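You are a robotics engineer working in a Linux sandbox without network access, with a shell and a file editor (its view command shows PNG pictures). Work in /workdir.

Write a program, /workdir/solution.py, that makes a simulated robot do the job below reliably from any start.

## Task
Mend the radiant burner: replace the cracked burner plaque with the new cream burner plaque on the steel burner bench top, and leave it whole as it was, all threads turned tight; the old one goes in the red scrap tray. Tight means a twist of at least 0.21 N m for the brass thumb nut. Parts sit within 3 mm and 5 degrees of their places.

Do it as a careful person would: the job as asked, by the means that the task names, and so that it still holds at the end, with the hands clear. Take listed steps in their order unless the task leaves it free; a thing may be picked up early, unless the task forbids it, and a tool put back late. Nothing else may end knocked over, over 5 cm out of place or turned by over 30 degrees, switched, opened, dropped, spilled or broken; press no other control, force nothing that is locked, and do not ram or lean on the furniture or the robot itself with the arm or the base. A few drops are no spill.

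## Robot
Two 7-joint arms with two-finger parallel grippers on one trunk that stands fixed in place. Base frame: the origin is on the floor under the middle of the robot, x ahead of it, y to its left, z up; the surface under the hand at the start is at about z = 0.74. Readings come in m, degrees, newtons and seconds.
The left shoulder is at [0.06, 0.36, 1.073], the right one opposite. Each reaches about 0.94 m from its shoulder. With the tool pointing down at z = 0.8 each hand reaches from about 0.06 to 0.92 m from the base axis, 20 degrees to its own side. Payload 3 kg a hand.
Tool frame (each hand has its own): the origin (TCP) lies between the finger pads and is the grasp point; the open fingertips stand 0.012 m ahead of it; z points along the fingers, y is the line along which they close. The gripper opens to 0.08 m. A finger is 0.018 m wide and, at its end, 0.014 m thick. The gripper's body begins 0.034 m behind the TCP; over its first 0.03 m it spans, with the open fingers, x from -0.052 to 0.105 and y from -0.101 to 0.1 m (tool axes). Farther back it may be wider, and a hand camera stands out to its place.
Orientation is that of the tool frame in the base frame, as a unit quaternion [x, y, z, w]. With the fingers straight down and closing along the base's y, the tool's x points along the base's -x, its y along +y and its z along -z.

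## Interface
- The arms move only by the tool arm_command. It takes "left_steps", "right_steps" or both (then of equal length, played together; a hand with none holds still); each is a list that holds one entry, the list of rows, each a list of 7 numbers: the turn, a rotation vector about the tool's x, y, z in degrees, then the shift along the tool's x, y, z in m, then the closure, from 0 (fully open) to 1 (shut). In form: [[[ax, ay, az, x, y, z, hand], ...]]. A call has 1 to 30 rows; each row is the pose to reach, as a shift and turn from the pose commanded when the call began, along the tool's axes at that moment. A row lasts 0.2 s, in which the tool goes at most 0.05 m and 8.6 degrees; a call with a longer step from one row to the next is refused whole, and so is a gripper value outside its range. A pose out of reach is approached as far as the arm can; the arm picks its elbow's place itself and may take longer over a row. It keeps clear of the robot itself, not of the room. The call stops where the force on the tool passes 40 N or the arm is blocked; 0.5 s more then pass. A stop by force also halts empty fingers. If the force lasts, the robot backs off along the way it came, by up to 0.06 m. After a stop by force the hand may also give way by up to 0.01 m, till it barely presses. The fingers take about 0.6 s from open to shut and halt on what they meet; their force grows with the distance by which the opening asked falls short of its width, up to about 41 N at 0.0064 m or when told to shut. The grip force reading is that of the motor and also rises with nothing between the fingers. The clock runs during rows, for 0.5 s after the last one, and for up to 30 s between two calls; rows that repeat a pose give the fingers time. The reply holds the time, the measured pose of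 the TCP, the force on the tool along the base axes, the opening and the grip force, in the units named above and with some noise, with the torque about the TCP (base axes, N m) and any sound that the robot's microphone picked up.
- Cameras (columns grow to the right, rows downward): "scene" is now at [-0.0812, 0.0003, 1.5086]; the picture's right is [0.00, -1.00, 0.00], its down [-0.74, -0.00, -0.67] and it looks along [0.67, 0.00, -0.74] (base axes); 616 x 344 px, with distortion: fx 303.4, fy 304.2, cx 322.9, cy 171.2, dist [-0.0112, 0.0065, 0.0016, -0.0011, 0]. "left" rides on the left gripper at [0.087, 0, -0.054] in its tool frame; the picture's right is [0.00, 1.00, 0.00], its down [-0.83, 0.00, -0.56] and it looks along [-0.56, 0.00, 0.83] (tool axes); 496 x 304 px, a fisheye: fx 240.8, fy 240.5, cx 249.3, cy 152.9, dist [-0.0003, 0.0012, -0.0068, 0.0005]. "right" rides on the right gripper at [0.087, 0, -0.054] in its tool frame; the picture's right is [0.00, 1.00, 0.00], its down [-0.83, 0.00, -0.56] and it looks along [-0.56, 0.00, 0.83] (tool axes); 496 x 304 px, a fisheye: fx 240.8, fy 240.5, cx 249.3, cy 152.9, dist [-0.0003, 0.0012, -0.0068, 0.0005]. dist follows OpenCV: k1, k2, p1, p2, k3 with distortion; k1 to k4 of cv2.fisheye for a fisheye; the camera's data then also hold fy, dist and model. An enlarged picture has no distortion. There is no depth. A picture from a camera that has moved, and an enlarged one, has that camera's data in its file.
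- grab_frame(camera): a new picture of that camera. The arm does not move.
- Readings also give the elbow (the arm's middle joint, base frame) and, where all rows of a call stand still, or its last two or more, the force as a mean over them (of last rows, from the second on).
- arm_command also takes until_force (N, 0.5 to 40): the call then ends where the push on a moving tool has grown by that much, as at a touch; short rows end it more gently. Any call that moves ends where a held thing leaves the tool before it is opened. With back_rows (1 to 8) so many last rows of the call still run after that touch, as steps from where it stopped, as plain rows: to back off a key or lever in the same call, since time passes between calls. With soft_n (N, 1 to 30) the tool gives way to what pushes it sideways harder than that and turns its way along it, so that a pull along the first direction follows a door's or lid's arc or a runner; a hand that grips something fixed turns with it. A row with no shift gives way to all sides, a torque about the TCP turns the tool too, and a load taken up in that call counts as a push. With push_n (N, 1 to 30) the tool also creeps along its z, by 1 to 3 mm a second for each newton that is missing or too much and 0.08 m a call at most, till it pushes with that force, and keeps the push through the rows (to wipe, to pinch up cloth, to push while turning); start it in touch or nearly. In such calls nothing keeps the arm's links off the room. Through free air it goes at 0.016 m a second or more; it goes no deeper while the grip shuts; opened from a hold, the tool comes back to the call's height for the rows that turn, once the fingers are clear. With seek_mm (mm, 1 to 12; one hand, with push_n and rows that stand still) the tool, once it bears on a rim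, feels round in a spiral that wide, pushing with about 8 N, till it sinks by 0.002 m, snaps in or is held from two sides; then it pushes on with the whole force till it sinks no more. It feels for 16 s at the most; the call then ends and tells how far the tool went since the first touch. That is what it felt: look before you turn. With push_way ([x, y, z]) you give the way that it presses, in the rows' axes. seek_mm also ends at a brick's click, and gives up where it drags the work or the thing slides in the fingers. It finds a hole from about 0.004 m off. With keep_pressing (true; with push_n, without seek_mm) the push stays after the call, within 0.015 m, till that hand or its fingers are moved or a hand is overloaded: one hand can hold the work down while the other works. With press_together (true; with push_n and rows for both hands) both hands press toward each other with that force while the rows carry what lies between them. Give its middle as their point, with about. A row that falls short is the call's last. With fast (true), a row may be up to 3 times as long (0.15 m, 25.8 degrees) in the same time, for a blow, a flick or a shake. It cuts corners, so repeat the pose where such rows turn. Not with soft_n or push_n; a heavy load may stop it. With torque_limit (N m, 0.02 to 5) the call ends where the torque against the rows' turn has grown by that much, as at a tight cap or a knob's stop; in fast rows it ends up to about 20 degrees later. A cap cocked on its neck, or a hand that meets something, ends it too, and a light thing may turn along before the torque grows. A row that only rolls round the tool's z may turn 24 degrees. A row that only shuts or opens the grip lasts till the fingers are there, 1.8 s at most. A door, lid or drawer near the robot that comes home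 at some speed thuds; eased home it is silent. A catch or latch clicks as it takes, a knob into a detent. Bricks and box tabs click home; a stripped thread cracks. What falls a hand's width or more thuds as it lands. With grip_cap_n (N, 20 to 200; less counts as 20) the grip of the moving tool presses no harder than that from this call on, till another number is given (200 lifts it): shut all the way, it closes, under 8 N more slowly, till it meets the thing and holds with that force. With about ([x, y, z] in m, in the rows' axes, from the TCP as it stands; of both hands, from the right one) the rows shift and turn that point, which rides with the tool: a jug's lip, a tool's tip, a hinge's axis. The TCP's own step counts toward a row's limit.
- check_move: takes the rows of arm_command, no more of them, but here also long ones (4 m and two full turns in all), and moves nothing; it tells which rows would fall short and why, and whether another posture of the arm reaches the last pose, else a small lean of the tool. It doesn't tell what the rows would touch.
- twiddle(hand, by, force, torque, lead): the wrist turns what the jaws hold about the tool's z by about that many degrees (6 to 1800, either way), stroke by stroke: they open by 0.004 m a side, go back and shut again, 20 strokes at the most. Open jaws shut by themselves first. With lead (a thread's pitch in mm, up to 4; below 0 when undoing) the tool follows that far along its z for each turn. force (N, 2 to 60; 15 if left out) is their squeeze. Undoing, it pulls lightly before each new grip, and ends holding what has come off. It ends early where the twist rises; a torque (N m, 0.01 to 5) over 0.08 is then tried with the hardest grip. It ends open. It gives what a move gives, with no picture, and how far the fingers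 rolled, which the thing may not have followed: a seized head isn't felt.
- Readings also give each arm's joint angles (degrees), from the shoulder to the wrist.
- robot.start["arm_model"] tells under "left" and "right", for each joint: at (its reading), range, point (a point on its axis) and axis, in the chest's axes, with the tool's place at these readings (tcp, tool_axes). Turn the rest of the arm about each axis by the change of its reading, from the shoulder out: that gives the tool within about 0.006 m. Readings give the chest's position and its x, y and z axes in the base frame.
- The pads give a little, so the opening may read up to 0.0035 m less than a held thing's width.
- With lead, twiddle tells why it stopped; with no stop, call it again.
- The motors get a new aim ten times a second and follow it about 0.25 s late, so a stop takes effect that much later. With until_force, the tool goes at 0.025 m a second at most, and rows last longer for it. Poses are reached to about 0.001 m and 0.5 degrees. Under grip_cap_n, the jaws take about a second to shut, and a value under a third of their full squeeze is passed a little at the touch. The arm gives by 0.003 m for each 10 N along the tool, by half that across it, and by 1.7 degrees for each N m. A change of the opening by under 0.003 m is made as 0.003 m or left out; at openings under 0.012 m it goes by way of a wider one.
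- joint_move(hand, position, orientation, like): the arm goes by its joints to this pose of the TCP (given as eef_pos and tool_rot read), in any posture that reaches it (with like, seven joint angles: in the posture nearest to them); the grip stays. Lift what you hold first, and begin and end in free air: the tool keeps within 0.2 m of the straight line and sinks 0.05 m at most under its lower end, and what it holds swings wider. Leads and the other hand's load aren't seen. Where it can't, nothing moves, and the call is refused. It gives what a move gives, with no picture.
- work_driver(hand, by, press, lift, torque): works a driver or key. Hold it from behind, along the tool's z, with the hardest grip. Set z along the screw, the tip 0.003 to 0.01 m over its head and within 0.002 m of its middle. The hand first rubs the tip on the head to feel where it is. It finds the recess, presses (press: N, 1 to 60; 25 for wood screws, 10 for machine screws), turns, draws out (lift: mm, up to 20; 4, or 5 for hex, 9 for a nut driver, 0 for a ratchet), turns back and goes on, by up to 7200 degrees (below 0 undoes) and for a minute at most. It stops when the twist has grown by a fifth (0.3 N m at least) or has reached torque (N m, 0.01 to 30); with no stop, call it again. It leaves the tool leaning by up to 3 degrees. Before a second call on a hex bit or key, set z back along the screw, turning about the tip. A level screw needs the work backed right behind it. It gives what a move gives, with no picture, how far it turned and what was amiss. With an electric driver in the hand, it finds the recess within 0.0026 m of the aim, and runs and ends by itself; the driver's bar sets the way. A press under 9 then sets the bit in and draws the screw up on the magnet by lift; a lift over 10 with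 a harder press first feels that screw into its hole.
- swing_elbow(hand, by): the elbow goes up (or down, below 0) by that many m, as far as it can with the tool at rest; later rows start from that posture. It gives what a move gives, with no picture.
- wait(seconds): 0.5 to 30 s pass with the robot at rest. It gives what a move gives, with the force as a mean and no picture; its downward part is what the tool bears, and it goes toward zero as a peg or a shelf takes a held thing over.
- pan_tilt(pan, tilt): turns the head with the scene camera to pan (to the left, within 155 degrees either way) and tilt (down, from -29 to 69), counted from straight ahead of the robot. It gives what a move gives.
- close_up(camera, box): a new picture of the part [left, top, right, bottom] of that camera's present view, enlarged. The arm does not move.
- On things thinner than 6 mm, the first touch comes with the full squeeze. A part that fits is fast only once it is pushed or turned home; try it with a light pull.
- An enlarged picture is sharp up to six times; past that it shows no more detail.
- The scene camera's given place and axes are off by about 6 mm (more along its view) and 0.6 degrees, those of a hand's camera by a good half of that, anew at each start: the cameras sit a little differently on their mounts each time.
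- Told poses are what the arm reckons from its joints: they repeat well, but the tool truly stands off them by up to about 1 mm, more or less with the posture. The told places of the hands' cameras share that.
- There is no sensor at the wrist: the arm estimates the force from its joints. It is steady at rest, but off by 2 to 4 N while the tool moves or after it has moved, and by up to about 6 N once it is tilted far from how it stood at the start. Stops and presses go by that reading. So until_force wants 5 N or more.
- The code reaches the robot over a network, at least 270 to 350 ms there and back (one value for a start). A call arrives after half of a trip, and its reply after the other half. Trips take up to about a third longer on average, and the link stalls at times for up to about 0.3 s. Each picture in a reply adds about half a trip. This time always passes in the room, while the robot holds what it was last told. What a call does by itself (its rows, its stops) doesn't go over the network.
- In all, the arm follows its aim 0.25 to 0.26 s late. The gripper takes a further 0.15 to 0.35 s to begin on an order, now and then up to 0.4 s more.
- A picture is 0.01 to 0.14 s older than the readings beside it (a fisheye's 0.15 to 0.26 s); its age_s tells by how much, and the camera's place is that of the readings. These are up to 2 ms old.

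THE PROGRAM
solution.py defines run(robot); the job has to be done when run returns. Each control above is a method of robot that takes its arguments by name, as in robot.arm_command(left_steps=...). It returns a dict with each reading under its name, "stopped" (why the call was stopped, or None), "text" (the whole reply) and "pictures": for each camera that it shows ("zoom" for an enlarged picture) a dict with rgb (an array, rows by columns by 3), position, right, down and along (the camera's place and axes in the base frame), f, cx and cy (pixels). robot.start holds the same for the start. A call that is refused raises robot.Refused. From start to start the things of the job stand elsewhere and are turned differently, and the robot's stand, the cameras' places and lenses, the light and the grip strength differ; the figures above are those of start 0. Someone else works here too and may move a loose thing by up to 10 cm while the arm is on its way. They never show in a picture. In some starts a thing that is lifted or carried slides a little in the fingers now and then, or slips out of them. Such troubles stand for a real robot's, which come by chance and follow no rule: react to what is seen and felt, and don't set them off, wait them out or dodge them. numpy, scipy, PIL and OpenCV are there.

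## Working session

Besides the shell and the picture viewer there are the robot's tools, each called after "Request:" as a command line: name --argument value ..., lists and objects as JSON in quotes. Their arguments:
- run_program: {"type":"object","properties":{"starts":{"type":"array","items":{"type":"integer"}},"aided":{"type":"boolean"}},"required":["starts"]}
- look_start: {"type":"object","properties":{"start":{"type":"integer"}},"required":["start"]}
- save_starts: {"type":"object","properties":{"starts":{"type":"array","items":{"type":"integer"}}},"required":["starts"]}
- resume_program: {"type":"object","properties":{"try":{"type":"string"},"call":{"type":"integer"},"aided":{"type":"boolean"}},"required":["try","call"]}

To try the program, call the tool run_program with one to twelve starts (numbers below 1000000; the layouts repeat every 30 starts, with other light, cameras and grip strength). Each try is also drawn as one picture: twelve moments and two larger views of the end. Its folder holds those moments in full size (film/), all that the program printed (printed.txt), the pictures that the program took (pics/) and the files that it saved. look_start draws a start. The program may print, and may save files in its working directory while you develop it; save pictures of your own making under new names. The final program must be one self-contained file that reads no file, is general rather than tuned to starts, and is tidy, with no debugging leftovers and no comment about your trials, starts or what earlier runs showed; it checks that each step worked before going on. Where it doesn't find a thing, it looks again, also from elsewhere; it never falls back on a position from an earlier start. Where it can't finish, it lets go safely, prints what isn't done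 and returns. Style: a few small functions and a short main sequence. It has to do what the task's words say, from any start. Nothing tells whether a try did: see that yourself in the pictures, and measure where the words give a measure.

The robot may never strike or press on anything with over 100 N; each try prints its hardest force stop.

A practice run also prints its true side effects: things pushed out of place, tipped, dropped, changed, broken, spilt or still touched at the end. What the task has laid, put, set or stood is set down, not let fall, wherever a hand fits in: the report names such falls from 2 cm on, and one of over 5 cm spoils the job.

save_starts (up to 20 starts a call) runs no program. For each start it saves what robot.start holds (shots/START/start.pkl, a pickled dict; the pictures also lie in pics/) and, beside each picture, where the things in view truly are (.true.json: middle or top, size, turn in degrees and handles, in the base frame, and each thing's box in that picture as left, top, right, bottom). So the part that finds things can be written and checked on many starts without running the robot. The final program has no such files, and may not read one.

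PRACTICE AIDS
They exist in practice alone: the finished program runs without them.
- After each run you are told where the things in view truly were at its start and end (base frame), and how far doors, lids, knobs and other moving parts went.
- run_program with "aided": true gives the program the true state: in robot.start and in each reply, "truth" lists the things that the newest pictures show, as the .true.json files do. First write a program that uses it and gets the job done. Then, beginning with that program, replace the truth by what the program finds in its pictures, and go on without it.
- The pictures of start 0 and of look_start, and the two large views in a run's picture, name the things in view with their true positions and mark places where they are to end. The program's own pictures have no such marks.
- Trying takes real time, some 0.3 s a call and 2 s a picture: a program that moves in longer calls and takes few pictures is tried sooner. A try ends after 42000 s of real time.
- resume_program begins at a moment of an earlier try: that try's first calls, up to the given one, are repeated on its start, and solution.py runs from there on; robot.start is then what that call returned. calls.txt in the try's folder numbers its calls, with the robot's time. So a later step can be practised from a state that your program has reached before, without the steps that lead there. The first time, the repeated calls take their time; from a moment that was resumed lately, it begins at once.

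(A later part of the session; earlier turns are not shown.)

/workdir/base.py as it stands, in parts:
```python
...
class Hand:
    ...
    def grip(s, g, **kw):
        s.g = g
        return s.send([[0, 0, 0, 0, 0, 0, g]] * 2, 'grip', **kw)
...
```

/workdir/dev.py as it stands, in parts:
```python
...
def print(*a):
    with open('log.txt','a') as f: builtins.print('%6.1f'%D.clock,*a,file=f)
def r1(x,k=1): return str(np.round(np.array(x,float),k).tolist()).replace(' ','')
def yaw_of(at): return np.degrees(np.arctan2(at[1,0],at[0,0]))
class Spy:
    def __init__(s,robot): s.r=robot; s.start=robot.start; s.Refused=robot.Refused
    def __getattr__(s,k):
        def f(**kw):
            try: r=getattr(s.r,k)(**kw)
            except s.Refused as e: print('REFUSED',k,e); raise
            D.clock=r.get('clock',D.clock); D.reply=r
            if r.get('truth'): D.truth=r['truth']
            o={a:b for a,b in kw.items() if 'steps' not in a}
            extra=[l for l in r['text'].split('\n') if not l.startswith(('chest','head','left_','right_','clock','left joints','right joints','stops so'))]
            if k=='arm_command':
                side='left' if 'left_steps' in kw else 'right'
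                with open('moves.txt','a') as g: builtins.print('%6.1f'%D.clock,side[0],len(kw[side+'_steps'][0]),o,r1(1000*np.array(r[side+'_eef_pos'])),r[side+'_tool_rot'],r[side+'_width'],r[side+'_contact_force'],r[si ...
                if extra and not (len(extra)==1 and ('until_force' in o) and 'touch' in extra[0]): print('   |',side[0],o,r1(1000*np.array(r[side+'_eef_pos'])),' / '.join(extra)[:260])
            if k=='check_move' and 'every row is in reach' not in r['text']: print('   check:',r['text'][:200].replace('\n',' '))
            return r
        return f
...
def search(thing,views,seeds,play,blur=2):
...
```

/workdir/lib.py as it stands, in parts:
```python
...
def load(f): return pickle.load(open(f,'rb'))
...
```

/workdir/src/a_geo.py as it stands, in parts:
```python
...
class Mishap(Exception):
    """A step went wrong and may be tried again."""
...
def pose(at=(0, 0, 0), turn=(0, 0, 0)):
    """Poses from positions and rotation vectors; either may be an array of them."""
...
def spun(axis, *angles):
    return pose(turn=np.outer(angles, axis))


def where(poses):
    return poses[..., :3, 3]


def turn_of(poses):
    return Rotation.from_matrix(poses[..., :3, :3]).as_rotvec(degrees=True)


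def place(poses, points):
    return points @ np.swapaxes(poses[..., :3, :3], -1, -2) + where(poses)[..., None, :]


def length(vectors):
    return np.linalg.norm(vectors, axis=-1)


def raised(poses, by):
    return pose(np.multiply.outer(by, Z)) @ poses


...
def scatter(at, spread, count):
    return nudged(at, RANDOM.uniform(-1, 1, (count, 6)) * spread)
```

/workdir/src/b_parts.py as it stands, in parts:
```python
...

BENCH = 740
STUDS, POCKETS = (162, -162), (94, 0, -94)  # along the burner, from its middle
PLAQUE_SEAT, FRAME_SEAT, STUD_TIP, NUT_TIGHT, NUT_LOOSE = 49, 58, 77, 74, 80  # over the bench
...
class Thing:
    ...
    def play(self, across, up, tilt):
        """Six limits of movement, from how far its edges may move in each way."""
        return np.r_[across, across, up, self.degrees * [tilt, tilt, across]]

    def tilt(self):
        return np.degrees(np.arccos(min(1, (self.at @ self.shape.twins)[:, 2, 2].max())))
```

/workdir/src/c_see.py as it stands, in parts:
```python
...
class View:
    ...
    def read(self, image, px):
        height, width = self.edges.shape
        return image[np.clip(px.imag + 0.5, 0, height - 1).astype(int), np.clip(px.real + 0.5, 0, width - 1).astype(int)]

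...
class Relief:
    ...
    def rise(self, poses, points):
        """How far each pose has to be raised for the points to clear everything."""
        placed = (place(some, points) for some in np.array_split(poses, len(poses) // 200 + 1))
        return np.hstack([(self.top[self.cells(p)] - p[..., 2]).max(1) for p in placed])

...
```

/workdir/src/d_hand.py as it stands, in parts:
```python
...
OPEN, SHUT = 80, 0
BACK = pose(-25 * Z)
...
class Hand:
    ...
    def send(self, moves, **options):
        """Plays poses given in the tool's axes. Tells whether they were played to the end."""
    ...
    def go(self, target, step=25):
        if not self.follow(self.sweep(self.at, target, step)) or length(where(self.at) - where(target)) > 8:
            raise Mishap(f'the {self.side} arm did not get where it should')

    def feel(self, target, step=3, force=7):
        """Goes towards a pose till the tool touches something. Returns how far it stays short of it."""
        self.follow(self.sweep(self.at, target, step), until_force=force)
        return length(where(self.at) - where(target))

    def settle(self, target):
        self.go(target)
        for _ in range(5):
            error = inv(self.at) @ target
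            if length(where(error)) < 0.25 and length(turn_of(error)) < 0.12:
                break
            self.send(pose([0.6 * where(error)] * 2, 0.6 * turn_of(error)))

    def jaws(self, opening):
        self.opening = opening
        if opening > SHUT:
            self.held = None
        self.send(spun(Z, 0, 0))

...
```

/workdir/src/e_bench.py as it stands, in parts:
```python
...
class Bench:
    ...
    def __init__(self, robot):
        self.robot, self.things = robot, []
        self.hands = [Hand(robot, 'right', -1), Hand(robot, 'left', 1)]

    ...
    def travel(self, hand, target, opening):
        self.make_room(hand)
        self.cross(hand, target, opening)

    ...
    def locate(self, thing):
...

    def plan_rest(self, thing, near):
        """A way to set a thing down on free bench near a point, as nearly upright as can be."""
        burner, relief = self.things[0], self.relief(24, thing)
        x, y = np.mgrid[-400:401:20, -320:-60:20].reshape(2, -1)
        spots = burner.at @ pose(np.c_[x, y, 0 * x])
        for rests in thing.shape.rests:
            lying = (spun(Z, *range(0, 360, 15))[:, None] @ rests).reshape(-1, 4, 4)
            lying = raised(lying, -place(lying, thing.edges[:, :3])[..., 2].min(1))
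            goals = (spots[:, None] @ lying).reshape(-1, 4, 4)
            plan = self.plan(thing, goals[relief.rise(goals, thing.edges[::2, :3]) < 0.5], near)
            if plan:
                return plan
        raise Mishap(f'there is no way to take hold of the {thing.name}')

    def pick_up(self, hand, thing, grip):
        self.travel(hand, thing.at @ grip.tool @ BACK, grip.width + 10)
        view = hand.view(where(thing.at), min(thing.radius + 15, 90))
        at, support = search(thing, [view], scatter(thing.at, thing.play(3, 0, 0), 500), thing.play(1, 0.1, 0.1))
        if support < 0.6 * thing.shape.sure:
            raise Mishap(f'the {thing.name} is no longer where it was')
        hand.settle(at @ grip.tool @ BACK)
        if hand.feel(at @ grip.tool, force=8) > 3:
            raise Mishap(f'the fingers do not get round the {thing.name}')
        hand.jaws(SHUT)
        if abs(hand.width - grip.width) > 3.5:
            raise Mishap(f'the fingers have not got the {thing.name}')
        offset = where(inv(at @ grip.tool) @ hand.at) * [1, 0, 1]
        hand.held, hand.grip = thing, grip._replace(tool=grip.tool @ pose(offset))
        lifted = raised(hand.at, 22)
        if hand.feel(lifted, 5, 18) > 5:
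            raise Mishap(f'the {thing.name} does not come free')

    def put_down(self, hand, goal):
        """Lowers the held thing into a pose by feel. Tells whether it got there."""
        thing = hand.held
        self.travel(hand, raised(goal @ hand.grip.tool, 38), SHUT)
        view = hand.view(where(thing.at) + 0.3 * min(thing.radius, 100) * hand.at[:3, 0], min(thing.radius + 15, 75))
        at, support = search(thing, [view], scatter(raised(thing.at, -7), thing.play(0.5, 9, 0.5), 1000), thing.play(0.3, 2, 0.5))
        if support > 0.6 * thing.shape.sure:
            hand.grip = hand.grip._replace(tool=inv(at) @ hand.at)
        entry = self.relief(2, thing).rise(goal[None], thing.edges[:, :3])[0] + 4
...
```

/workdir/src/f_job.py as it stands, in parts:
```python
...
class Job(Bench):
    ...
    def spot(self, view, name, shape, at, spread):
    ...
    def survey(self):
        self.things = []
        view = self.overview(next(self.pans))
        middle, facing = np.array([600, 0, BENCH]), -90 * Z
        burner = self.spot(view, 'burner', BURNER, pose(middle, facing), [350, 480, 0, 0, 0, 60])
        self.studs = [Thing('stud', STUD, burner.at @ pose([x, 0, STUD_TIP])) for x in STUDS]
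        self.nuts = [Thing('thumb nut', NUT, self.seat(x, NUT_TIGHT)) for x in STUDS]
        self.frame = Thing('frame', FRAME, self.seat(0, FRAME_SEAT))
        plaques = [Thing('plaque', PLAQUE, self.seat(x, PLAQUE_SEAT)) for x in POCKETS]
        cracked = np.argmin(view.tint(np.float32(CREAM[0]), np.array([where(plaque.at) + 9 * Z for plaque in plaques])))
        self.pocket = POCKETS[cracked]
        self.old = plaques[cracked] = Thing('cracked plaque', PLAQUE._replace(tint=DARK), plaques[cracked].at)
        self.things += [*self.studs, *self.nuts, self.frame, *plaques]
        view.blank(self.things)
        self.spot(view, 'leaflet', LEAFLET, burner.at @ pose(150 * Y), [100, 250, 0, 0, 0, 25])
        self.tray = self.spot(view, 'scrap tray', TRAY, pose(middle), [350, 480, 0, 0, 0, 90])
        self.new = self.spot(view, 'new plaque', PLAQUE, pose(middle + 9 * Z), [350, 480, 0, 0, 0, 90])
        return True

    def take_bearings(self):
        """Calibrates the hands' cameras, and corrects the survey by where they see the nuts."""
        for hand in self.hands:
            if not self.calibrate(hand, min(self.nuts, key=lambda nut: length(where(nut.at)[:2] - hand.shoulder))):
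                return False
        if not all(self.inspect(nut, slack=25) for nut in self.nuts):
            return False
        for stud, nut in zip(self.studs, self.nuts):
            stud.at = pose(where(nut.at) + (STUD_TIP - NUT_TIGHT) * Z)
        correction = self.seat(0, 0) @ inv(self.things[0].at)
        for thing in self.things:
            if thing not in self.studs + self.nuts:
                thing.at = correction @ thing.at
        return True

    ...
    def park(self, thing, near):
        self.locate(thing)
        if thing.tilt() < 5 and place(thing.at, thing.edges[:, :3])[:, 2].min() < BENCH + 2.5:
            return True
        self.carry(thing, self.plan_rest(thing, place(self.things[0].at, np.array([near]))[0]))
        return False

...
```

```bash
cd /workdir && ls runs | tail -5; ls runs/018*/ | head -20; cut -c1-170 runs/018*/log.txt | grep -v '^ *[0-9.]* *|' | sed -n 1,140p
```

```text
016_start45
017_start0
017_start10
017_start15
018_start35
calls.txt
film
film.png
log.txt
moves.txt
pics
printed.txt
s001.pkl
s002.pkl
s003.pkl
s004.pkl
s005.pkl
s006.pkl
s007.pkl
s008.pkl
s009.pkl
s010.pkl
s011.pkl
s012.pkl
s013.pkl
  12.2   S001 spot burner 0.38 [635.6,196.7,740.0] yaw -89.6 tilt 0.0 | err [10.6,6.7,0.5] yaw -90.0 tilt 0 0s
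  12.2   S002 spot leaflet 0.60 [786.4,304.8,740.0] yaw -83.4 tilt 0.0 1s
  12.2   S003 spot scrap tray 0.63 [788.2,-11.3,740.0] yaw -99.6 tilt 0.0 | err [10.2,6.7,0.0] yaw -100.0 tilt None 0s
  12.2   S004 spot new plaque 0.43 [503.6,9.1,749.0] yaw -48.7 tilt 0.0 | err [11.6,5.1,0.0] yaw -48.0 tilt 0 1s
  25.8   S005 calibrate thumb nut 0.57 [624.9,28.3,812.2] yaw -146.2 tilt 0.0 | err [-0.1,0.3,-1.8] yaw -90.0 tilt 0 0s
  29.9   S006 calibrate thumb nut 0.59 [624.2,27.0,810.8] yaw -16.9 tilt 0.0 | err [-0.8,-1.0,-3.2] yaw -90.0 tilt 0 0s
  34.1   S007 calibrate thumb nut 0.68 [625.6,24.8,814.0] yaw -134.5 tilt 0.0 | err [0.6,-3.2,-0.0] yaw -90.0 tilt 0 0s
  38.3   S008 calibrate thumb nut 0.73 [624.9,27.7,815.7] yaw 81.2 tilt 0.0 | err [-0.1,-0.3,1.7] yaw -90.0 tilt 0 0s
  42.5   S009 calibrate thumb nut 0.69 [624.7,27.4,814.3] yaw 37.2 tilt 0.0 | err [-0.3,-0.6,0.3] yaw -90.0 tilt 0 0s
  46.8   S010 calibrate thumb nut 0.65 [624.5,27.1,814.8] yaw 113.4 tilt 0.0 | err [-0.5,-0.9,0.8] yaw -90.0 tilt 0 0s
  50.9   S011 calibrate thumb nut 0.65 [624.4,27.2,815.2] yaw -99.3 tilt 0.0 | err [-0.6,-0.8,1.2] yaw -90.0 tilt 0 0s
  55.1   S012 calibrate thumb nut 0.73 [624.5,27.3,814.0] yaw -146.2 tilt 0.0 | err [-0.5,-0.7,0.0] yaw -90.0 tilt 0 0s
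  59.4   S013 calibrate thumb nut 0.65 [624.6,26.9,814.3] yaw -68.4 tilt 0.0 | err [-0.4,-1.1,0.3] yaw -90.0 tilt 0 0s
  59.4 CAL right True [0.32,1.02,-3.52] [-0.47,0.03,0.04]
  75.6   S014 calibrate thumb nut 0.56 [622.8,351.0,812.2] yaw 180.0 tilt 0.0 | err [-2.2,-1.0,-1.8] yaw -90.0 tilt 0 0s
  79.8   S015 calibrate thumb nut 0.55 [622.6,351.2,815.0] yaw -109.1 tilt 0.0 | err [-2.4,-0.8,1.0] yaw -90.0 tilt 0 0s
  84.0   S016 calibrate thumb nut 0.66 [623.6,350.1,815.5] yaw -2.5 tilt 0.0 | err [-1.4,-1.9,1.5] yaw -90.0 tilt 0 0s
  88.3   S017 calibrate thumb nut 0.70 [624.4,350.5,814.8] yaw 80.4 tilt 0.0 | err [-0.6,-1.5,0.8] yaw -90.0 tilt 0 0s
  92.6   S018 calibrate thumb nut 0.71 [624.9,350.4,813.8] yaw 74.4 tilt 0.0 | err [-0.1,-1.6,-0.2] yaw -90.0 tilt 0 0s
  96.8   S019 calibrate thumb nut 0.69 [624.4,349.8,814.9] yaw 117.8 tilt 0.0 | err [-0.6,-2.2,0.9] yaw -90.0 tilt 0 0s
 100.9   S020 calibrate thumb nut 0.76 [625.0,350.1,813.9] yaw -52.7 tilt 0.0 | err [0.0,-1.9,-0.1] yaw -90.0 tilt 0 0s
 105.1   S021 calibrate thumb nut 0.74 [625.1,350.7,813.3] yaw 21.8 tilt 0.0 | err [0.1,-1.3,-0.7] yaw -90.0 tilt 0 0s
 109.3   S022 calibrate thumb nut 0.70 [625.4,350.1,814.2] yaw -56.9 tilt 0.0 | err [0.4,-1.9,0.2] yaw -90.0 tilt 0 0s
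 109.3 CAL left True [1.92,1.04,-0.05] [-0.13,-0.0,0.18]
 121.1   S023 inspect thumb nut 0.55 [624.2,26.3,813.8] yaw 72.1 tilt 0.7 | err [-0.8,-1.7,-0.2] yaw -90.0 tilt 0 0s
 129.8   S024 inspect thumb nut 0.57 [625.0,350.2,814.0] yaw -82.6 tilt 0.7 | err [0.0,-1.8,0.0] yaw -90.0 tilt 0 0s
 139.5   S025 inspect thumb nut 0.60 [624.2,26.5,813.8] yaw 91.0 tilt 0.0 | err [-0.8,-1.5,-0.2] yaw -90.0 tilt 0 0s
 302.2 STEP unscrew thumb nut True real 282
 311.0   S026 inspect thumb nut 0.63 [624.2,26.3,820.1] yaw -1.7 tilt 0.2 | err [-0.8,-1.7,0.1] yaw -88.0 tilt 0 0s
 321.8 PLAN thumb nut 3.9 right take [624.0,26.0,823.0] yaw 28 lean 0 put [504.0,-91.0,755.0] yaw 30 lean 0
 331.8   S027 pick_up thumb nut 0.60 [624.7,26.8,820.1] yaw 43.1 tilt 0.4 | err [-0.3,-1.2,0.1] yaw -88.0 tilt 0 0s
 347.3 PICKED thumb nut w 26.5
 353.0   S028 put_down thumb nut 0.61 [504.9,-92.5,790.1] yaw 29.5 tilt 0.2 | err [-0.1,-1.5,0.1] yaw -102.0 tilt 0 0s
 363.6 PUT True [0.2,0.2,0.2]
 366.8 STEP park thumb nut False real 336
 374.9   S029 inspect thumb nut 0.65 [503.9,-91.1,752.3] yaw 86.9 tilt 0.5 | err [-0.1,-1.1,0.3] yaw -102.0 tilt 0 0s
 374.9 STEP park thumb nut True real 344
 394.4   S030 inspect thumb nut 0.61 [625.0,349.8,814.0] yaw -53.3 tilt 0.1 | err [-0.0,-2.2,0.0] yaw -90.0 tilt 0 1s
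 557.1 STEP unscrew thumb nut True real 531
 565.2   S031 inspect thumb nut 0.62 [624.6,350.2,819.7] yaw -55.0 tilt 0.3 | err [-0.4,-1.8,-0.3] yaw -84.0 tilt 0 0s
 565.2 PLAN thumb nut 2.1 left take [625.0,350.0,823.0] yaw -10 lean 0 put [525.0,448.0,755.0] yaw -0 lean 0
 571.5   S032 pick_up thumb nut 0.69 [624.9,350.0,819.5] yaw -5.5 tilt 0.3 | err [-0.1,-2.0,-0.5] yaw -84.0 tilt 0 0s
 586.3 PICKED thumb nut w 26.5
 591.5   S033 put_down thumb nut 0.63 [525.6,447.7,789.0] yaw -1.0 tilt 1.0 | err [1.7,-1.3,-1.0] yaw -78.0 tilt 0 0s
 602.5 PUT True [-0.1,0.7,-0.8]
 605.9 STEP park thumb nut False real 580
 613.1   S034 inspect thumb nut 0.69 [524.1,449.4,751.8] yaw -49.7 tilt 0.4 | err [0.1,-1.6,-0.2] yaw -77.0 tilt 0 0s
 613.1 STEP park thumb nut True real 586
 626.1   S035 inspect frame 0.58 [624.2,188.6,798.5] yaw -89.8 tilt 0.9 | err [-0.0,-1.5,1.0] yaw -90.0 tilt 0 0s
 626.1 PLAN frame 4.2 left take [624.0,188.0,824.0] yaw -90 lean 1 put [485.0,269.0,766.0] yaw -75 lean 0
 635.1   S036 pick_up frame 0.44 [624.8,188.6,798.6] yaw -89.9 tilt 0.8 | err [0.6,-1.4,1.1] yaw -90.0 tilt 0 0s
 650.3 PICKED frame w 11.7
 655.8   S037 put_down frame 0.48 [484.8,267.8,777.7] yaw -75.1 tilt 0.4 | err [0.8,-1.1,0.2] yaw -75.0 tilt 1 0s
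 774.4 PUT False [0.2,1.6,10.7]
 779.0   S038 put_down frame 0.39 [624.7,187.5,835.9] yaw -90.1 tilt 1.3 | err [0.7,-0.2,0.4] yaw -90.0 tilt 2 0s
 790.8 PUT True [0.2,0.0,0.7]
 794.0 STEP park frame False real 801
 803.9   S039 inspect frame 0.57 [624.0,188.4,798.1] yaw -89.7 tilt 1.5 | err [-0.4,-0.7,0.6] yaw -90.0 tilt 0 0s
 803.9 PLAN frame 4.2 left take [623.0,188.0,824.0] yaw -90 lean 1 put [465.0,269.0,766.0] yaw -75 lean 0
 812.8   S040 pick_up frame 0.43 [624.2,188.2,798.3] yaw -89.9 tilt 0.7 | err [0.1,-0.8,0.8] yaw -90.0 tilt 0 0s
 827.9 PICKED frame w 12.1
 833.5   S041 put_down frame 0.41 [463.4,268.3,778.4] yaw -75.5 tilt 1.2 | err [0.4,-0.3,0.9] yaw -75.0 tilt 1 0s
 951.2 PUT False [-3.0,0.8,4.3]
 956.0   S042 put_down frame 0.34 [624.3,187.1,840.8] yaw -89.5 tilt 1.5 | err [1.0,-0.6,0.3] yaw -89.0 tilt 3 0s
 967.8 PUT True [0.1,0.2,1.2]
 971.1 STEP park frame False real 1005
 981.1   S043 inspect frame 0.64 [623.2,188.2,798.7] yaw -89.8 tilt 0.3 | err [0.1,-0.9,1.2] yaw -90.0 tilt 0 0s
 981.1 PLAN frame 4.1 left take [623.0,188.0,825.0] yaw -90 lean 0 put [465.0,269.0,766.0] yaw -75 lean 0
 988.8   S044 pick_up frame 0.47 [623.7,187.8,798.7] yaw -89.9 tilt 1.0 | err [0.4,-1.3,1.2] yaw -90.0 tilt 0 0s
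1003.9 PICKED frame w 12.1
1009.6   S045 put_down frame 0.43 [464.7,268.7,778.4] yaw -75.3 tilt 0.4 | err [0.6,-0.3,-0.1] yaw -75.0 tilt 0 0s
1127.0 PUT False [0.3,3.6,4.3]
1131.8   S046 put_down frame 0.39 [623.0,188.0,841.3] yaw -89.9 tilt 1.4 | err [0.2,-0.6,-0.2] yaw -90.0 tilt 3 0s
1143.4 PUT True [-0.0,-0.1,-0.2]
1146.8 STEP park frame False real 1197
1156.7   S047 inspect frame 0.56 [623.7,187.8,797.6] yaw -89.8 tilt 1.3 | err [0.4,-0.2,0.1] yaw -90.0 tilt 0 0s
1156.7 PLAN frame 4.2 left take [623.0,188.0,824.0] yaw -90 lean 1 put [485.0,269.0,766.0] yaw -75 lean 0
1165.4   S048 pick_up frame 0.40 [624.0,187.9,797.6] yaw -89.8 tilt 1.0 | err [0.7,-0.1,0.1] yaw -90.0 tilt 0 0s
1180.3 PICKED frame w 12.1
1185.8   S049 put_down frame 0.45 [484.3,269.9,779.6] yaw -75.3 tilt 0.2 | err [0.3,0.9,0.1] yaw -75.0 tilt 0 0s
1303.9 PUT False [-1.1,1.7,4.6]
1308.6   S050 put_down frame 0.34 [624.2,187.0,840.5] yaw -89.2 tilt 1.9 | err [0.9,0.4,1.0] yaw -89.0 tilt 3 0s
1334.7 PUT True [0.7,1.9,1.4]
1338.2 STEP park frame False real 1421
1348.3   S051 inspect frame 0.56 [623.2,188.9,798.9] yaw -89.8 tilt 1.1 | err [-0.1,-1.2,1.4] yaw -90.0 tilt 0 0s
1348.3 PLAN frame 4.2 left take [623.0,189.0,825.0] yaw -90 lean 1 put [485.0,269.0,766.0] yaw -75 lean 0
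1357.1   S052 pick_up frame 0.42 [623.5,188.8,798.8] yaw -89.9 tilt 1.0 | err [0.3,-1.3,1.3] yaw -90.0 tilt 0 0s
1372.2 PICKED frame w 12.1
1377.8   S053 put_down frame 0.42 [483.4,268.4,777.9] yaw -75.3 tilt 0.7 | err [1.3,-0.4,0.4] yaw -75.0 tilt 1 0s
1495.8 PUT False [3.3,1.2,5.1]
1500.3   S054 put_down frame 0.38 [623.1,187.4,841.0] yaw -89.4 tilt 1.3 | err [0.9,-0.3,0.5] yaw -90.0 tilt 2 0s
1512.1 PUT True [0.5,0.9,0.3]
1515.2 STEP park frame False real 1632
1525.3   S055 inspect frame 0.63 [623.1,188.6,798.5] yaw -90.0 tilt 0.3 | err [0.1,-0.5,1.0] yaw -90.0 tilt 0 0s
1525.3 PLAN frame 4.0 left take [623.0,188.0,825.0] yaw -90 lean 0 put [485.0,269.0,766.0] yaw -75 lean 0
1533.1   S056 pick_up frame 0.44 [623.8,188.3,798.6] yaw -90.1 tilt 0.6 | err [0.6,-0.8,1.1] yaw -90.0 tilt 0 0s
1548.1 PICKED frame w 12.1
1553.5   S057 put_down frame 0.43 [483.5,268.8,778.0] yaw -75.0 tilt 0.1 | err [0.5,-0.2,0.5] yaw -75.0 tilt 1 0s
1555.7 Trying again: the left arm did not get where it should.
1571.3   S058 inspect frame 0.49 [484.7,267.4,750.6] yaw -74.9 tilt 2.6 | err [-0.6,-0.0,1.1] yaw -75.0 tilt 3 0s
1571.3 PLAN frame 3.7 left take [484.0,268.0,777.0] yaw -75 lean 3 put [485.0,269.0,766.0] yaw -75 lean 0
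1580.0   S059 pick_up frame 0.44 [485.7,267.6,750.5] yaw -74.9 tilt 2.8 | err [0.2,0.2,1.0] yaw -75.0 tilt 3 0s
1595.0 PICKED frame w 11.7
1597.5   S060 put_down frame 0.43 [484.2,267.2,777.0] yaw -75.5 tilt 0.8 | err [1.3,-0.7,0.5] yaw -75.0 tilt 1 0s
1599.7 Trying again: the left arm did not get where it should.
1615.4   S061 inspect frame 0.50 [486.3,268.4,749.6] yaw -76.0 tilt 3.1 | err [-0.1,0.1,0.1] yaw -76.0 tilt 3 0s
1615.4 STEP park frame True real 1712
1634.9   S062 inspect scrap tray 0.67 [778.6,-18.4,738.8] yaw -99.5 tilt 1.1 | err [0.6,-0.4,-1.2] yaw -100.0 tilt None 0s
1657.8   S063 inspect cracked plaque 0.65 [624.2,94.8,791.0] yaw -89.8 tilt 1.2 | err [0.2,-0.2,2.0] yaw -90.0 tilt 0 0s
1666.9 PLAN cracked plaque 11.5 right take [624.0,95.0,803.0] yaw 90 lean 1 put [779.0,-18.0,765.0] yaw 0 lean 0
1677.2   S064 pick_up cracked plaque 0.44 [623.0,94.2,791.1] yaw 90.7 tilt 1.3 | err [-1.0,-0.8,2.1] yaw -90.0 tilt 0 0s
1692.8 PICKED cracked plaque w 53.4
1699.7   S065 put_down cracked plaque 0.65 [780.3,-19.1,789.1] yaw 0.0 tilt 1.5 | err [-0.7,-1.1,0.1] yaw -180.0 tilt 1 0s
1710.2 PUT True [-0.2,-0.2,0.6]
1713.6 STEP scrap cracked plaque False real 1785
1721.2   S066 inspect scrap tray 0.76 [778.5,-18.5,738.9] yaw -99.6 tilt 1.4 | err [0.6,-0.5,-1.1] yaw -100.0 tilt None 0s
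1731.0   S067 inspect cracked plaque 0.68 [777.9,-18.5,753.3] yaw 0.6 tilt 0.6 | err [-1.1,-1.5,0.3] yaw -179.0 tilt 0 0s
1731.0 STEP scrap cracked plaque True real 1800
1755.4   S068 inspect new plaque 0.13 [485.3,-16.5,745.0] yaw -80.4 tilt 15.6 | err [-36.7,-80.5,-4.0] yaw -51.0 tilt 0 0s
1766.5   S069 near new plaque 0.51 [522.8,64.4,750.1] yaw -51.6 tilt 2.4 | err [0.8,0.4,1.1] yaw -51.0 tilt 0 3s
1780.6   S070 inspect new plaque 0.59 [522.8,64.3,750.3] yaw -51.2 tilt 1.0 | err [0.8,0.3,1.3] yaw -51.0 tilt 0 0s
1780.6 PLAN new plaque None
1780.6 PLAN new plaque None
1780.6 PLAN new plaque None
1780.6 PLAN new plaque None
1780.6 Trying again: there is no way to take hold of the new plaque.
1794.0   S071 inspect new plaque 0.58 [522.7,64.1,750.1] yaw -51.3 tilt 1.2 | err [0.7,0.1,1.1] yaw -51.0 tilt 0 0s
1794.0 PLAN new plaque None
1794.0 PLAN new plaque None
1794.0 PLAN new plaque None
1794.0 PLAN new plaque None
1794.0 Trying again: there is no way to take hold of the new plaque.
1807.3   S072 inspect new plaque 0.64 [522.7,64.2,750.3] yaw -51.2 tilt 1.0 | err [0.7,0.2,1.3] yaw -51.0 tilt 0 0s
1807.3 PLAN new plaque None
1807.3 PLAN new plaque None
1807.3 PLAN new plaque None
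1807.3 PLAN new plaque None
1807.3 Trying again: there is no way to take hold of the new plaque.
1821.1   S073 inspect new plaque 0.53 [522.8,64.1,750.0] yaw -51.2 tilt 1.1 | err [0.8,0.1,1.0] yaw -51.0 tilt 0 0s
1821.1 PLAN new plaque None
```

View /workdir/start0/pics/000_scene.png

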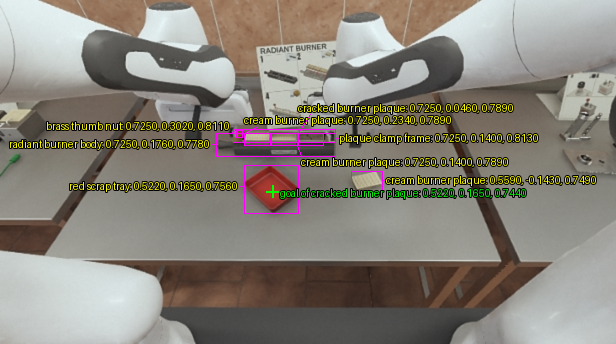

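```bash
cd /workdir && cat > t3.py <<'E'
import pickle,glob
last=None
for f in sorted(glob.glob('runs/018_start35/s*.pkl'))[:70]:
    d=pickle.load(open(f,'rb'))
    for t in d['truth']:
        if 'cream' in t['name'] and t.get('centre',t.get('top'))[2]<0.77:
            c=(tuple(t.get('centre',t.get('top'))),t['yaw'])
            if c!=last: print(f,d['who'],d['name'],c); last=c
E
python t3.py; sed -n 1,12p runs/018_start35/moves.txt | cut -c1-250; cat runs/018_start35/printed.txt | tail -5 | cut -c1-300
```

```text
runs/018_start35/s001.pkl spot burner ((0.492, 0.004, 0.749), -48.0)
runs/018_start35/s029.pkl inspect thumb nut ((0.494, 0.07, 0.749), -50.0)
runs/018_start35/s038.pkl put_down frame ((0.504, 0.07, 0.749), -49.0)
runs/018_start35/s042.pkl put_down frame ((0.508, 0.07, 0.749), -50.0)
runs/018_start35/s046.pkl put_down frame ((0.512, 0.07, 0.749), -50.0)
runs/018_start35/s050.pkl put_down frame ((0.515, 0.067, 0.749), -50.0)
runs/018_start35/s054.pkl put_down frame ((0.521, 0.065, 0.749), -51.0)
runs/018_start35/s058.pkl inspect frame ((0.522, 0.064, 0.749), -51.0)
runs/018_start35/s060.pkl put_down frame ((0.521, 0.064, 0.749), -51.0)
runs/018_start35/s061.pkl inspect frame ((0.522, 0.064, 0.749), -51.0)
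   4.8 r 20 {} [420.4,-519.6,1087.5] [0.0, 1.0, 0.0, 0.0] 0.08 [1.6, 0.9, 0.0] [-0.11, 0.32, -0.05] [-3.0,-29.0,-19.0,144.0,-10.0,64.0,-15.0] []
   6.7 r 5 {} [420.1,-520.4,1000.2] [0.0, 1.0, 0.0, -0.001] 0.08 [0.3, -0.4, -0.7] [-0.08, 0.19, 0.02] [-3.0,-23.0,-21.0,152.0,-10.0,50.0,-16.0] []
   9.6 l 10 {} [420.1,520.1,1015.3] [0.0, 1.0, -0.001, -0.001] 0.08 [-0.2, -1.2, -0.9] [0.12, -0.13, -0.02] [-12.0,-23.0,-12.0,151.0,-6.0,52.0,-19.0] []
  10.9 l 2 {} [419.8,519.7,1000.3] [0.0, 1.0, 0.0, 0.002] 0.08 [0.3, -1.2, -0.5] [0.1, -0.05, -0.11] [-12.0,-22.0,-12.0,152.0,-6.0,49.0,-20.0] []
  20.4 r 13 {} [554.2,-241.5,1000.8] [0.313, 0.95, 0.0, -0.001] 0.08 [-0.7, 0.0, 1.1] [-0.1, -0.01, 0.02] [9.0,-2.0,4.0,132.0,0.0,50.0,50.0] []
  23.8 r 13 {} [680.7,14.9,999.8] [0.581, 0.814, -0.001, 0.001] 0.08 [-0.9, -0.9, 0.2] [0.1, -0.04, -0.06] [26.0,36.0,7.0,77.0,-5.0,67.0,104.0] []
  25.8 r 6 {} [679.5,15.3,884.9] [0.577, 0.817, 0.002, -0.001] 0.08 [0.0, -0.3, 0.4] [0.06, 0.18, -0.06] [26.0,43.0,6.0,83.0,-5.0,54.0,104.0] []
  28.0 r 3 {} [679.3,15.0,914.3] [0.577, 0.817, 0.002, -0.002] 0.08 [-0.2, 1.0, 0.2] [-0.01, 0.04, -0.18] [26.0,41.0,6.0,82.0,-4.0,57.0,104.0] []
  29.9 r 5 {} [614.6,36.9,913.6] [0.376, 0.927, 0.001, 0.002] 0.08 [1.3, -0.4, 0.1] [0.09, 0.18, 0.01] [26.0,33.0,11.0,95.0,-8.0,52.0,85.0] []
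  32.6 r 5 {} [649.1,-15.2,913.5] [0.158, 0.987, -0.001, -0.002] 0.08 [0.2, 0.4, 0.0] [-0.11, 0.11, -0.01] [18.0,34.0,15.0,95.0,-10.0,53.0,54.0] []
  34.1 r 3 {} [650.8,-14.2,883.8] [0.158, 0.987, 0.001, 0.003] 0.08 [1.6, 0.9, 1.7] [-0.1, 0.32, 0.0] [18.0,37.0,14.0,95.0,-11.0,49.0,55.0] []
  36.5 r 3 {} [651.0,-13.7,914.6] [0.158, 0.987, 0.001, 0.003] 0.08 [0.3, -0.2, 0.2] [0.03, 0.11, -0.12] [18.0,34.0,14.0,94.0,-10.0,52.0,55.0] []
1874.8 Trying again: there is no way to take hold of the new plaque.
1887.5 Trying again: there is no way to take hold of the new plaque.
1900.8 Trying again: there is no way to take hold of the new plaque.
1904.8 Stopped because it failed ten times. Not done: fit the new plaque; put the frame back; tighten the first nut; tighten the second nut.
```

```bash
cd /workdir && awk '$1>320 && $1<368' runs/018_start35/moves.txt | cut -c1-230
```

```text
 321.8 l 11 {} [420.1,519.9,1000.9] [-0.002, 1.0, 0.0, 0.0] 0.08 [0.5, 0.4, 0.5] [-0.04, -0.05, -0.05] [17.0,-28.0,-41.0,151.0,-23.0,52.0,-6.0] []
 325.8 r 13 {} [526.0,-235.5,1000.4] [-0.131, 0.991, -0.001, 0.0] 0.0374 [0.0, -0.2, 1.0] [0.04, 0.06, -0.03] [-32.0,-9.0,47.0,137.0,8.0,50.0,-6.0] []
 329.2 r 13 {} [624.9,25.9,1000.9] [-0.244, 0.97, 0.001, 0.0] 0.0374 [-0.5, -0.6, 0.2] [0.21, -0.07, 0.06] [-2.0,36.0,46.0,90.0,-27.0,66.0,22.0] []
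 331.8 r 8 {} [624.7,26.2,849.2] [-0.244, 0.97, 0.001, 0.0] 0.0374 [1.8, 0.9, 1.6] [-0.02, 0.24, -0.09] [1.0,48.0,40.0,93.0,-37.0,52.0,27.0] []
 334.1 r 4 {} [624.4,27.1,848.0] [-0.369, 0.929, 0.004, 0.001] 0.0374 [0.8, -0.1, -1.1] [0.03, 0.15, -0.09] [-0.0,49.0,42.0,93.0,-39.0,53.0,13.0] []
 335.4 r 2 {} [624.6,27.1,848.1] [-0.369, 0.929, 0.004, 0.001] 0.0374 [0.9, 0.0, -1.1] [0.02, 0.14, -0.09] [-0.0,49.0,42.0,93.0,-39.0,53.0,13.0] []
 336.7 r 2 {} [624.7,26.2,848.3] [-0.366, 0.931, 0.005, -0.001] 0.0374 [1.0, 0.4, 0.0] [0.01, 0.1, -0.2] [-0.0,49.0,42.0,93.0,-38.0,53.0,13.0] []
 338.0 r 2 {} [624.9,26.0,848.2] [-0.366, 0.931, 0.005, -0.001] 0.0374 [0.9, 0.4, -0.2] [0.0, 0.1, -0.21] [-0.0,49.0,42.0,93.0,-38.0,53.0,13.0] []
 339.2 r 2 {} [625.1,27.3,848.3] [-0.369, 0.929, 0.003, -0.002] 0.0374 [1.7, 0.0, -0.1] [0.06, 0.18, -0.1] [0.0,49.0,42.0,93.0,-38.0,54.0,12.0] []
 340.5 r 2 {} [625.3,27.1,848.2] [-0.369, 0.929, 0.003, -0.002] 0.0374 [1.7, 0.0, -0.1] [0.06, 0.19, -0.1] [0.0,49.0,42.0,93.0,-38.0,54.0,12.0] []
 343.4 r 10 {'until_force': 8} [624.6,26.0,822.4] [-0.364, 0.931, 0.003, -0.002] 0.0374 [0.5, -0.1, 1.4] [0.09, 0.19, -0.08] [1.0,52.0,40.0,92.0,-40.0,51.0,14.0] []
 345.2 r 2 {} [624.3,26.5,822.7] [-0.365, 0.931, 0.004, -0.002] 0.0269 [-0.6, 1.9, 1.7] [0.14, 0.2, -0.06] [1.0,52.0,40.0,92.0,-40.0,51.0,13.0] []
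 347.3 r 6 {'until_force': 18} [624.6,26.6,844.9] [-0.364, 0.931, 0.003, -0.002] 0.0265 [-1.2, 1.5, -1.4] [-0.08, -0.14, -0.21] [0.0,49.0,41.0,93.0,-38.0,53.0,13.0] []
 348.6 r 2 {} [624.8,26.8,848.6] [-0.364, 0.931, 0.003, -0.002] 0.0265 [-0.8, 1.3, -2.4] [-0.02, -0.13, -0.19] [0.0,49.0,41.0,93.0,-38.0,53.0,13.0] []
 351.3 r 9 {} [503.4,-92.9,849.4] [-0.258, 0.966, 0.002, 0.002] 0.0265 [2.2, 1.3, -0.5] [0.02, 0.33, -0.03] [-18.0,25.0,47.0,132.0,-34.0,34.0,25.0] []
 353.0 r 4 {} [503.5,-92.3,792.9] [-0.258, 0.966, 0.001, 0.001] 0.0265 [0.7, 0.8, -0.3] [0.1, 0.15, -0.02] [-12.0,33.0,39.0,130.0,-44.0,30.0,31.0] []
 355.2 r 3 {} [502.2,-91.3,758.3] [-0.262, 0.965, -0.002, -0.002] 0.0265 [-0.2, -0.3, 0.5] [0.13, 0.02, -0.12] [-8.0,38.0,34.0,128.0,-48.0,28.0,34.0] []
 356.5 r 2 {} [502.2,-91.3,759.2] [-0.262, 0.965, -0.003, 0.003] 0.0265 [0.0, -0.4, 1.0] [0.2, 0.07, -0.14] [-8.0,38.0,34.0,128.0,-48.0,28.0,35.0] []
 357.7 r 2 {} [502.1,-91.4,759.2] [-0.262, 0.965, -0.003, 0.003] 0.0265 [-0.1, -0.4, 1.0] [0.2, 0.07, -0.15] [-8.0,38.0,34.0,128.0,-48.0,28.0,35.0] []
 359.1 r 2 {} [502.8,-91.3,758.6] [-0.262, 0.965, 0.002, -0.001] 0.0265 [0.6, 0.1, 0.0] [0.11, 0.11, -0.14] [-8.0,38.0,34.0,128.0,-48.0,27.0,34.0] []
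 360.3 r 2 {} [502.7,-91.3,758.5] [-0.258, 0.966, 0.001, 0.003] 0.0265 [1.1, 0.0, 0.3] [0.14, 0.17, -0.17] [-8.0,38.0,34.0,128.0,-48.0,27.0,35.0] []
 361.6 r 2 {} [502.6,-91.0,759.4] [-0.262, 0.965, -0.003, 0.002] 0.0265 [1.0, 0.5, 0.7] [0.05, 0.16, -0.17] [-8.0,38.0,34.0,128.0,-48.0,28.0,35.0] []
 363.6 r 6 {'until_force': 7} [502.7,-91.1,755.0] [-0.262, 0.965, 0.001, 0.003] 0.0265 [0.5, 0.1, 0.8] [0.0, 0.1, -0.14] [-7.0,38.0,33.0,128.0,-48.0,27.0,35.0] ["stopped in row 6 (right hand): the force on the tool changed by as m
 365.1 r 2 {} [502.8,-91.1,755.0] [-0.262, 0.965, 0.001, 0.003] 0.0367 [0.8, 0.4, 0.5] [-0.01, 0.11, -0.14] [-7.0,38.0,33.0,128.0,-48.0,27.0,35.0] []
 366.8 r 4 {} [502.5,-91.2,780.3] [-0.262, 0.965, 0.001, 0.003] 0.0367 [1.4, 0.6, -0.8] [0.0, 0.18, -0.18] [-10.0,35.0,36.0,130.0,-45.0,28.0,32.0] []
```

```bash
cd /workdir && python - <<'E'
import re
p='src/e_bench.py'; s=open(p).read()
old=s[s.index('    def plan_rest('):]
new='''    def plan_rest(self, thing, near):
        """A way to set a thing down on free bench near a point, as nearly upright as can be."""
        for other in self.loose:
            if other is not thing and other.on_bench():
                self.locate(other)
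        x, y = np.mgrid[-400:401:20, -320:-60:20].reshape(2, -1)
        spots = self.burner.at @ pose(np.c_[x, y, 0 * x])
        spots, relief = spots[where(spots)[:, 0] > NEAREST], self.relief(32, thing)
        for rests in thing.shape.rests:
            lying = (spun(Z, *range(0, 360, 15))[:, None] @ rests).reshape(-1, 4, 4)
            lying = raised(lying, -place(lying, thing.edges[:, :3])[..., 2].min(1))
            goals = (spots[:, None] @ lying).reshape(-1, 4, 4)
            plan = self.plan(thing, goals[relief.rise(goals, thing.edges[::2, :3]) < 0.5], near)
            if plan:
                return plan
        raise Mishap(f'there is no way to take hold of the {thing.name}')

    def pick_up(self, hand, thing, grip):
        self.travel(hand, thing.at @ grip.tool @ BACK, grip.width + 10)
        view = hand.view(where(thing.at), min(thing.radius + 15, 90))
        at, support = search(thing, [view], scatter(thing.at, thing.play(3, 0, 0), 500), thing.play(1, 0.1, 0.1))
        if support < 0.6 * thing.shape.sure:
            raise Mishap(f'the {thing.name} is no longer where it was')
        at = min(at @ thing.shape.twins, key=lambda twin: length(turn_of(inv(thing.at) @ twin)))
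        hand.go(at @ grip.tool @ BACK)
        if hand.feel(at @ grip.tool, force=8) > 3:
            raise Mishap(f'the fingers do not get round the {thing.name}')
        hand.jaws(SHUT)
        if abs(hand.width - grip.width) > 3.5:
            raise Mishap(f'the fingers have not got the {thing.name}')
        offset = where(inv(at @ grip.tool) @ hand.at) * [1, 0, 1]
        hand.held, hand.grip = thing, grip._replace(tool=grip.tool @ pose(offset))
        if hand.feel(raised(hand.at, 22), 5, 18) > 5:
            raise Mishap(f'the {thing.name} does not come free')

    def check_hold(self, hand):
        """Measures how the held thing sits in the fingers, where it may have slid."""
        thing = hand.held
        view = hand.view(where(thing.at) + 0.3 * min(thing.radius, 100) * hand.at[:3, 0], min(thing.radius + 15, 75))
        at, support = search(thing, [view], scatter(raised(thing.at, -7), thing.play(0.5, 9, 0.5), 1000), thing.play(0.3, 2, 0.5))
        if support > 0.6 * thing.shape.sure:
            at = min(at @ thing.shape.twins, key=lambda twin: length(turn_of(inv(thing.at) @ twin)))
            hand.grip = hand.grip._replace(tool=inv(at) @ hand.at)

    def put_down(self, hand, goal):
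        """Lowers the held thing into a pose by feel. Tells whether it got there."""
        thing = hand.held
        entry = self.relief(2, thing).rise(goal[None], thing.edges[:, :3])[0] + 5
        self.travel(hand, raised(goal @ hand.grip.tool, 42), SHUT)
        for attempt in range(4 if entry > 7 else 1):
            self.check_hold(hand)
            target = scatter(goal, thing.play(0.8 * (attempt > 0), 0, 0), 1)[0] @ hand.grip.tool
            hand.go(raised(target, hand.at[2, 3] - target[2, 3]))
            if hand.feel(raised(target, entry)) < 2.5:
                hand.settle(raised(target, entry))
                if hand.feel(raised(target, -4), 2) > 6.5 and entry > 7:
                    hand.send(spun(Z, 0, 0, 0), push_n=6, seek_mm=3, push_way=(-hand.at[2, :3]).tolist())
                    hand.feel(raised(hand.at, target[2, 3] - 4 - hand.at[2, 3]), 2)
            if thing.at[2, 3] < goal[2, 3] + 2.5:
                return True
            hand.feel(raised(hand.at, target[2, 3] + 42 - hand.at[2, 3]), force=18)
        return False

    def carry(self, thing, plan):
        """Takes a thing to its goal, or back to where it lay if it will not go in."""
        hand, thing.at = plan.hand, plan.take
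        self.pick_up(hand, thing, plan.grip)
        if not (self.put_down(hand, plan.goal) or self.put_down(hand, plan.take)):
            raise Mishap(f'the {thing.name} cannot be set down')
        hand.jaws(plan.grip.width + 10)
        hand.go(hand.at @ BACK, 10)
'''
s=s.replace(old,new)
s=s.replace("self.robot, self.things = robot, []\n","self.robot, self.things, self.loose, self.burner = robot, [], [], None\n")
open(p,'w').write(s)

p='src/b_parts.py'; s=open(p).read()
s=s.replace("BENCH = 740\n","BENCH, NEAREST = 740, 420  # the height of its top, and how near the robot things may be put\n")
s+='''
    def on_bench(self):
        return place(self.at, self.edges[:, :3])[:, 2].min() < BENCH + 35
'''
s=s.replace("\n\n\n    def on_bench","\n\n    def on_bench")
open(p,'w').write(s)

p='src/f_job.py'; s=open(p).read()
s=s.replace("burner = self.spot(view, 'burner'","self.burner = burner = self.spot(view, 'burner'").replace("self.things[0].at","self.burner.at")
s=s.replace("""[350, 480, 0, 0, 0, 90])
        return True""","""[350, 480, 0, 0, 0, 90])
        self.loose = [self.tray, self.new]
        return True""")
s=s.replace("if thing.tilt() < 5 and place(thing.at, thing.edges[:, :3])[:, 2].min() < BENCH + 2.5:","if thing.tilt() < 5 and thing.at[2, 3] + thing.edges[:, 2].min() < BENCH + 3:")
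open(p,'w').write(s)

p='dev.py'; s=open(p).read()
s=s.replace("""if extra and not (len(extra)==1 and ('until_force' in o) and 'touch' in extra[0]): print('   |',side[0],o,r1(1000*np.array(r[side+'_eef_pos'])),' / '.join(extra)[:260])""",
"""if extra: print('   |',side[0],' '.join('%s=%s'%(a[:5],b) for a,b in o.items() if a!='push_way'),r1(1000*np.array(r[side+'_eef_pos'])),'F',r1(r[side+'_contact_force'],0),'Tz',r[side+'_wrist_torque'][2],short(' / '.join(extra)))""")
s=s.replace("class Spy:","""def short(t):
    import re
    t=re.sub(r' \\((left|right) hand\\)','',t)
    for a,b in (('the force on the tool changed by as much as','TOUCH'),('stopped in row','stop r'),('the ',''),('tool ','')): t=t.replace(a,b)
    return t[:t.index('TOUCH')+5] if 'TOUCH' in t and '/' not in t else t[:200]
class Spy:""")
open(p,'w').write(s)
E
tail -8 src/b_parts.py; grep -h '|' runs/018_start35/log.txt | grep -v ' S0' | cut -c1-420 | sed -n '1,3p;8,10p'; cat shots/0/pics/*scene*.true.json 2>/dev/null | head -c 900 || ls shots/0
```

```text
        return np.r_[across, across, up, self.degrees * [tilt, tilt, across]]

    def tilt(self):
        return np.degrees(np.arccos(min(1, (self.at @ self.shape.twins)[:, 2, 2].max())))


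    def on_bench(self):
        return place(self.at, self.edges[:, :3])[:, 2].min() < BENCH + 35
 299.1    | l {'until_force': 7} [624.6,26.6,824.5] stopped in row 3 (left hand): the force on the tool changed by as much as was asked; the commanded pose now lies on the row's line, as far along as the tool got
 363.6    | r {'until_force': 7} [502.7,-91.1,755.0] stopped in row 6 (right hand): the force on the tool changed by as much as was asked; the commanded pose now lies on the row's line, as far along as the tool got
 553.8    | l {'until_force': 7} [624.7,349.7,824.1] stopped in row 3 (left hand): the force on the tool changed by as much as was asked; the commanded pose now lies on the row's line, as far along as the tool got
 684.5    | l {'until_force': 7} [484.8,268.1,776.7] stopped in row 3 (left hand): the force on the tool changed by as much as was asked; the commanded pose now lies on the row's line, as far along as the tool got
 686.1    | l {'until_force': 15} [485.1,268.1,776.7] stopped in row 4 (left hand): the force on the tool changed by as much as was asked; the commanded pose now lies on the row's line, as far along as the tool got
 690.0    | l {} [487.5,267.5,776.7] stopped in row 2 (left hand): the force on the tool passed its limit at 48 N (the readings are from after the stop); the commanded pose is now the measured one
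{"time_s": 0.0, "things": [{"name": "cream burner plaque", "centre": [0.725, 0.234, 0.789], "size": [0.088, 0.054, 0.018], "yaw": -90.0, "tilt": 0, "foot_top_z": [0.78, 0.798], "box": [244, 133, 270, 145]}, {"name": "cream burner plaque", "centre": [0.725, 0.14, 0.789], "size": [0.088, 0.054, 0.018], "yaw": -90.0, "tilt": 0, "foot_top_z": [0.78, 0.798], "box": [271, 133, 297, 145]}, {"name": "cream burner plaque", "centre": [0.559, -0.143, 0.749], "size": [0.088, 0.054, 0.018], "yaw": 106.0, "tilt": 0, "foot_top_z": [0.74, 0.758], "box": [351, 171, 382, 192]}, {"name": "plaque clamp frame", "centre": [0.725, 0.14, 0.813], "size": [0.356, 0.06, 0.031], "yaw": -90.0, "tilt": 0, "foot_top_z": [0.798, 0.829], "box": [233, 129, 335, 142]}, {"name": "brass thumb nut", "centre": [0.725, 0.302, 0.811], "size": [0.028, 0.028, 0.018], "yaw": -90.0, "tilt": 0, "foot_top_z": [0.802, 0.82], "box": [2
```

```bash
cd /workdir && git status 2>/dev/null | head -3; grep -n "def check_hold\|def plan_rest\|NEAREST\|self.loose" src/*.py | cut -c1-150; grep -n "def short" dev.py; awk '$1>683 && $1<700' runs/018_start35/moves.txt | cut -c1-200
```

```text
src/b_parts.py:87:BENCH, NEAREST = 740, 420  # the height of its top, and how near the robot things may be put
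src/e_bench.py:8:        self.robot, self.things, self.loose, self.burner = robot, [], [], None
src/e_bench.py:166:    def plan_rest(self, thing, near):
src/e_bench.py:168:        for other in self.loose:
src/e_bench.py:173:        spots, relief = spots[where(spots)[:, 0] > NEAREST], self.relief(32, thing)
src/e_bench.py:201:    def check_hold(self, hand):
src/f_job.py:37:        self.loose = [self.tray, self.new]
10:def short(t):
 684.5 l 9 {'until_force': 7} [484.8,268.1,776.7] [0.611, 0.792, -0.003, 0.004] 0.0117 [1.6, -0.2, -1.2] [-0.14, -0.04, -0.06] [130.0,-36.0,-129.0,142.0,-66.0,30.0,-18.0] ["stopped in row 3 (left hand
 686.1 l 4 {'until_force': 15} [485.1,268.1,776.7] [0.611, 0.792, -0.002, 0.004] 0.0117 [1.1, -0.6, -1.3] [-0.11, -0.16, -0.07] [130.0,-36.0,-129.0,142.0,-66.0,30.0,-17.0] ["stopped in row 4 (left han
 687.4 l 2 {} [485.8,268.1,776.8] [0.612, 0.791, -0.006, 0.0] 0.0117 [-3.7, 1.3, 17.7] [-0.3, 0.03, -0.07] [130.0,-37.0,-128.0,142.0,-65.0,31.0,-18.0] []
 688.7 l 2 {} [486.2,268.1,776.8] [0.61, 0.792, -0.003, 0.002] 0.0117 [-6.4, 3.7, 30.2] [-0.59, 0.12, -0.25] [130.0,-36.0,-129.0,142.0,-66.0,30.0,-18.0] []
 690.0 l 2 {} [487.5,267.5,776.7] [0.61, 0.792, -0.003, 0.003] 0.0117 [1.3, -0.6, -0.1] [-0.32, -0.07, -0.13] [130.0,-37.0,-128.0,142.0,-66.0,30.0,-18.0] ['stopped in row 2 (left hand): the force on t
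 691.4 l 2 {} [486.9,268.5,776.5] [0.609, 0.793, -0.002, 0.004] 0.0117 [0.9, -1.1, 10.9] [-0.27, -0.12, -0.06] [130.0,-37.0,-128.0,142.0,-66.0,30.0,-17.0] []
 692.6 l 2 {} [487.0,268.5,776.5] [0.609, 0.793, -0.004, 0.002] 0.0117 [-1.6, 1.7, 22.9] [-0.41, -0.09, -0.05] [130.0,-37.0,-128.0,142.0,-66.0,30.0,-18.0] []
 693.9 l 2 {} [487.1,268.5,776.5] [0.609, 0.793, -0.004, 0.002] 0.0117 [-1.6, 2.1, 35.1] [-0.4, -0.1, -0.02] [130.0,-37.0,-128.0,142.0,-66.0,30.0,-18.0] []
 695.2 l 9 {'until_force': 7} [488.2,268.0,776.7] [0.61, 0.792, -0.004, 0.002] 0.0117 [1.6, -1.0, -1.6] [-0.07, -0.1, 0.01] [130.0,-37.0,-128.0,142.0,-66.0,31.0,-18.0] ['stopped in row 3 (left hand): 
```

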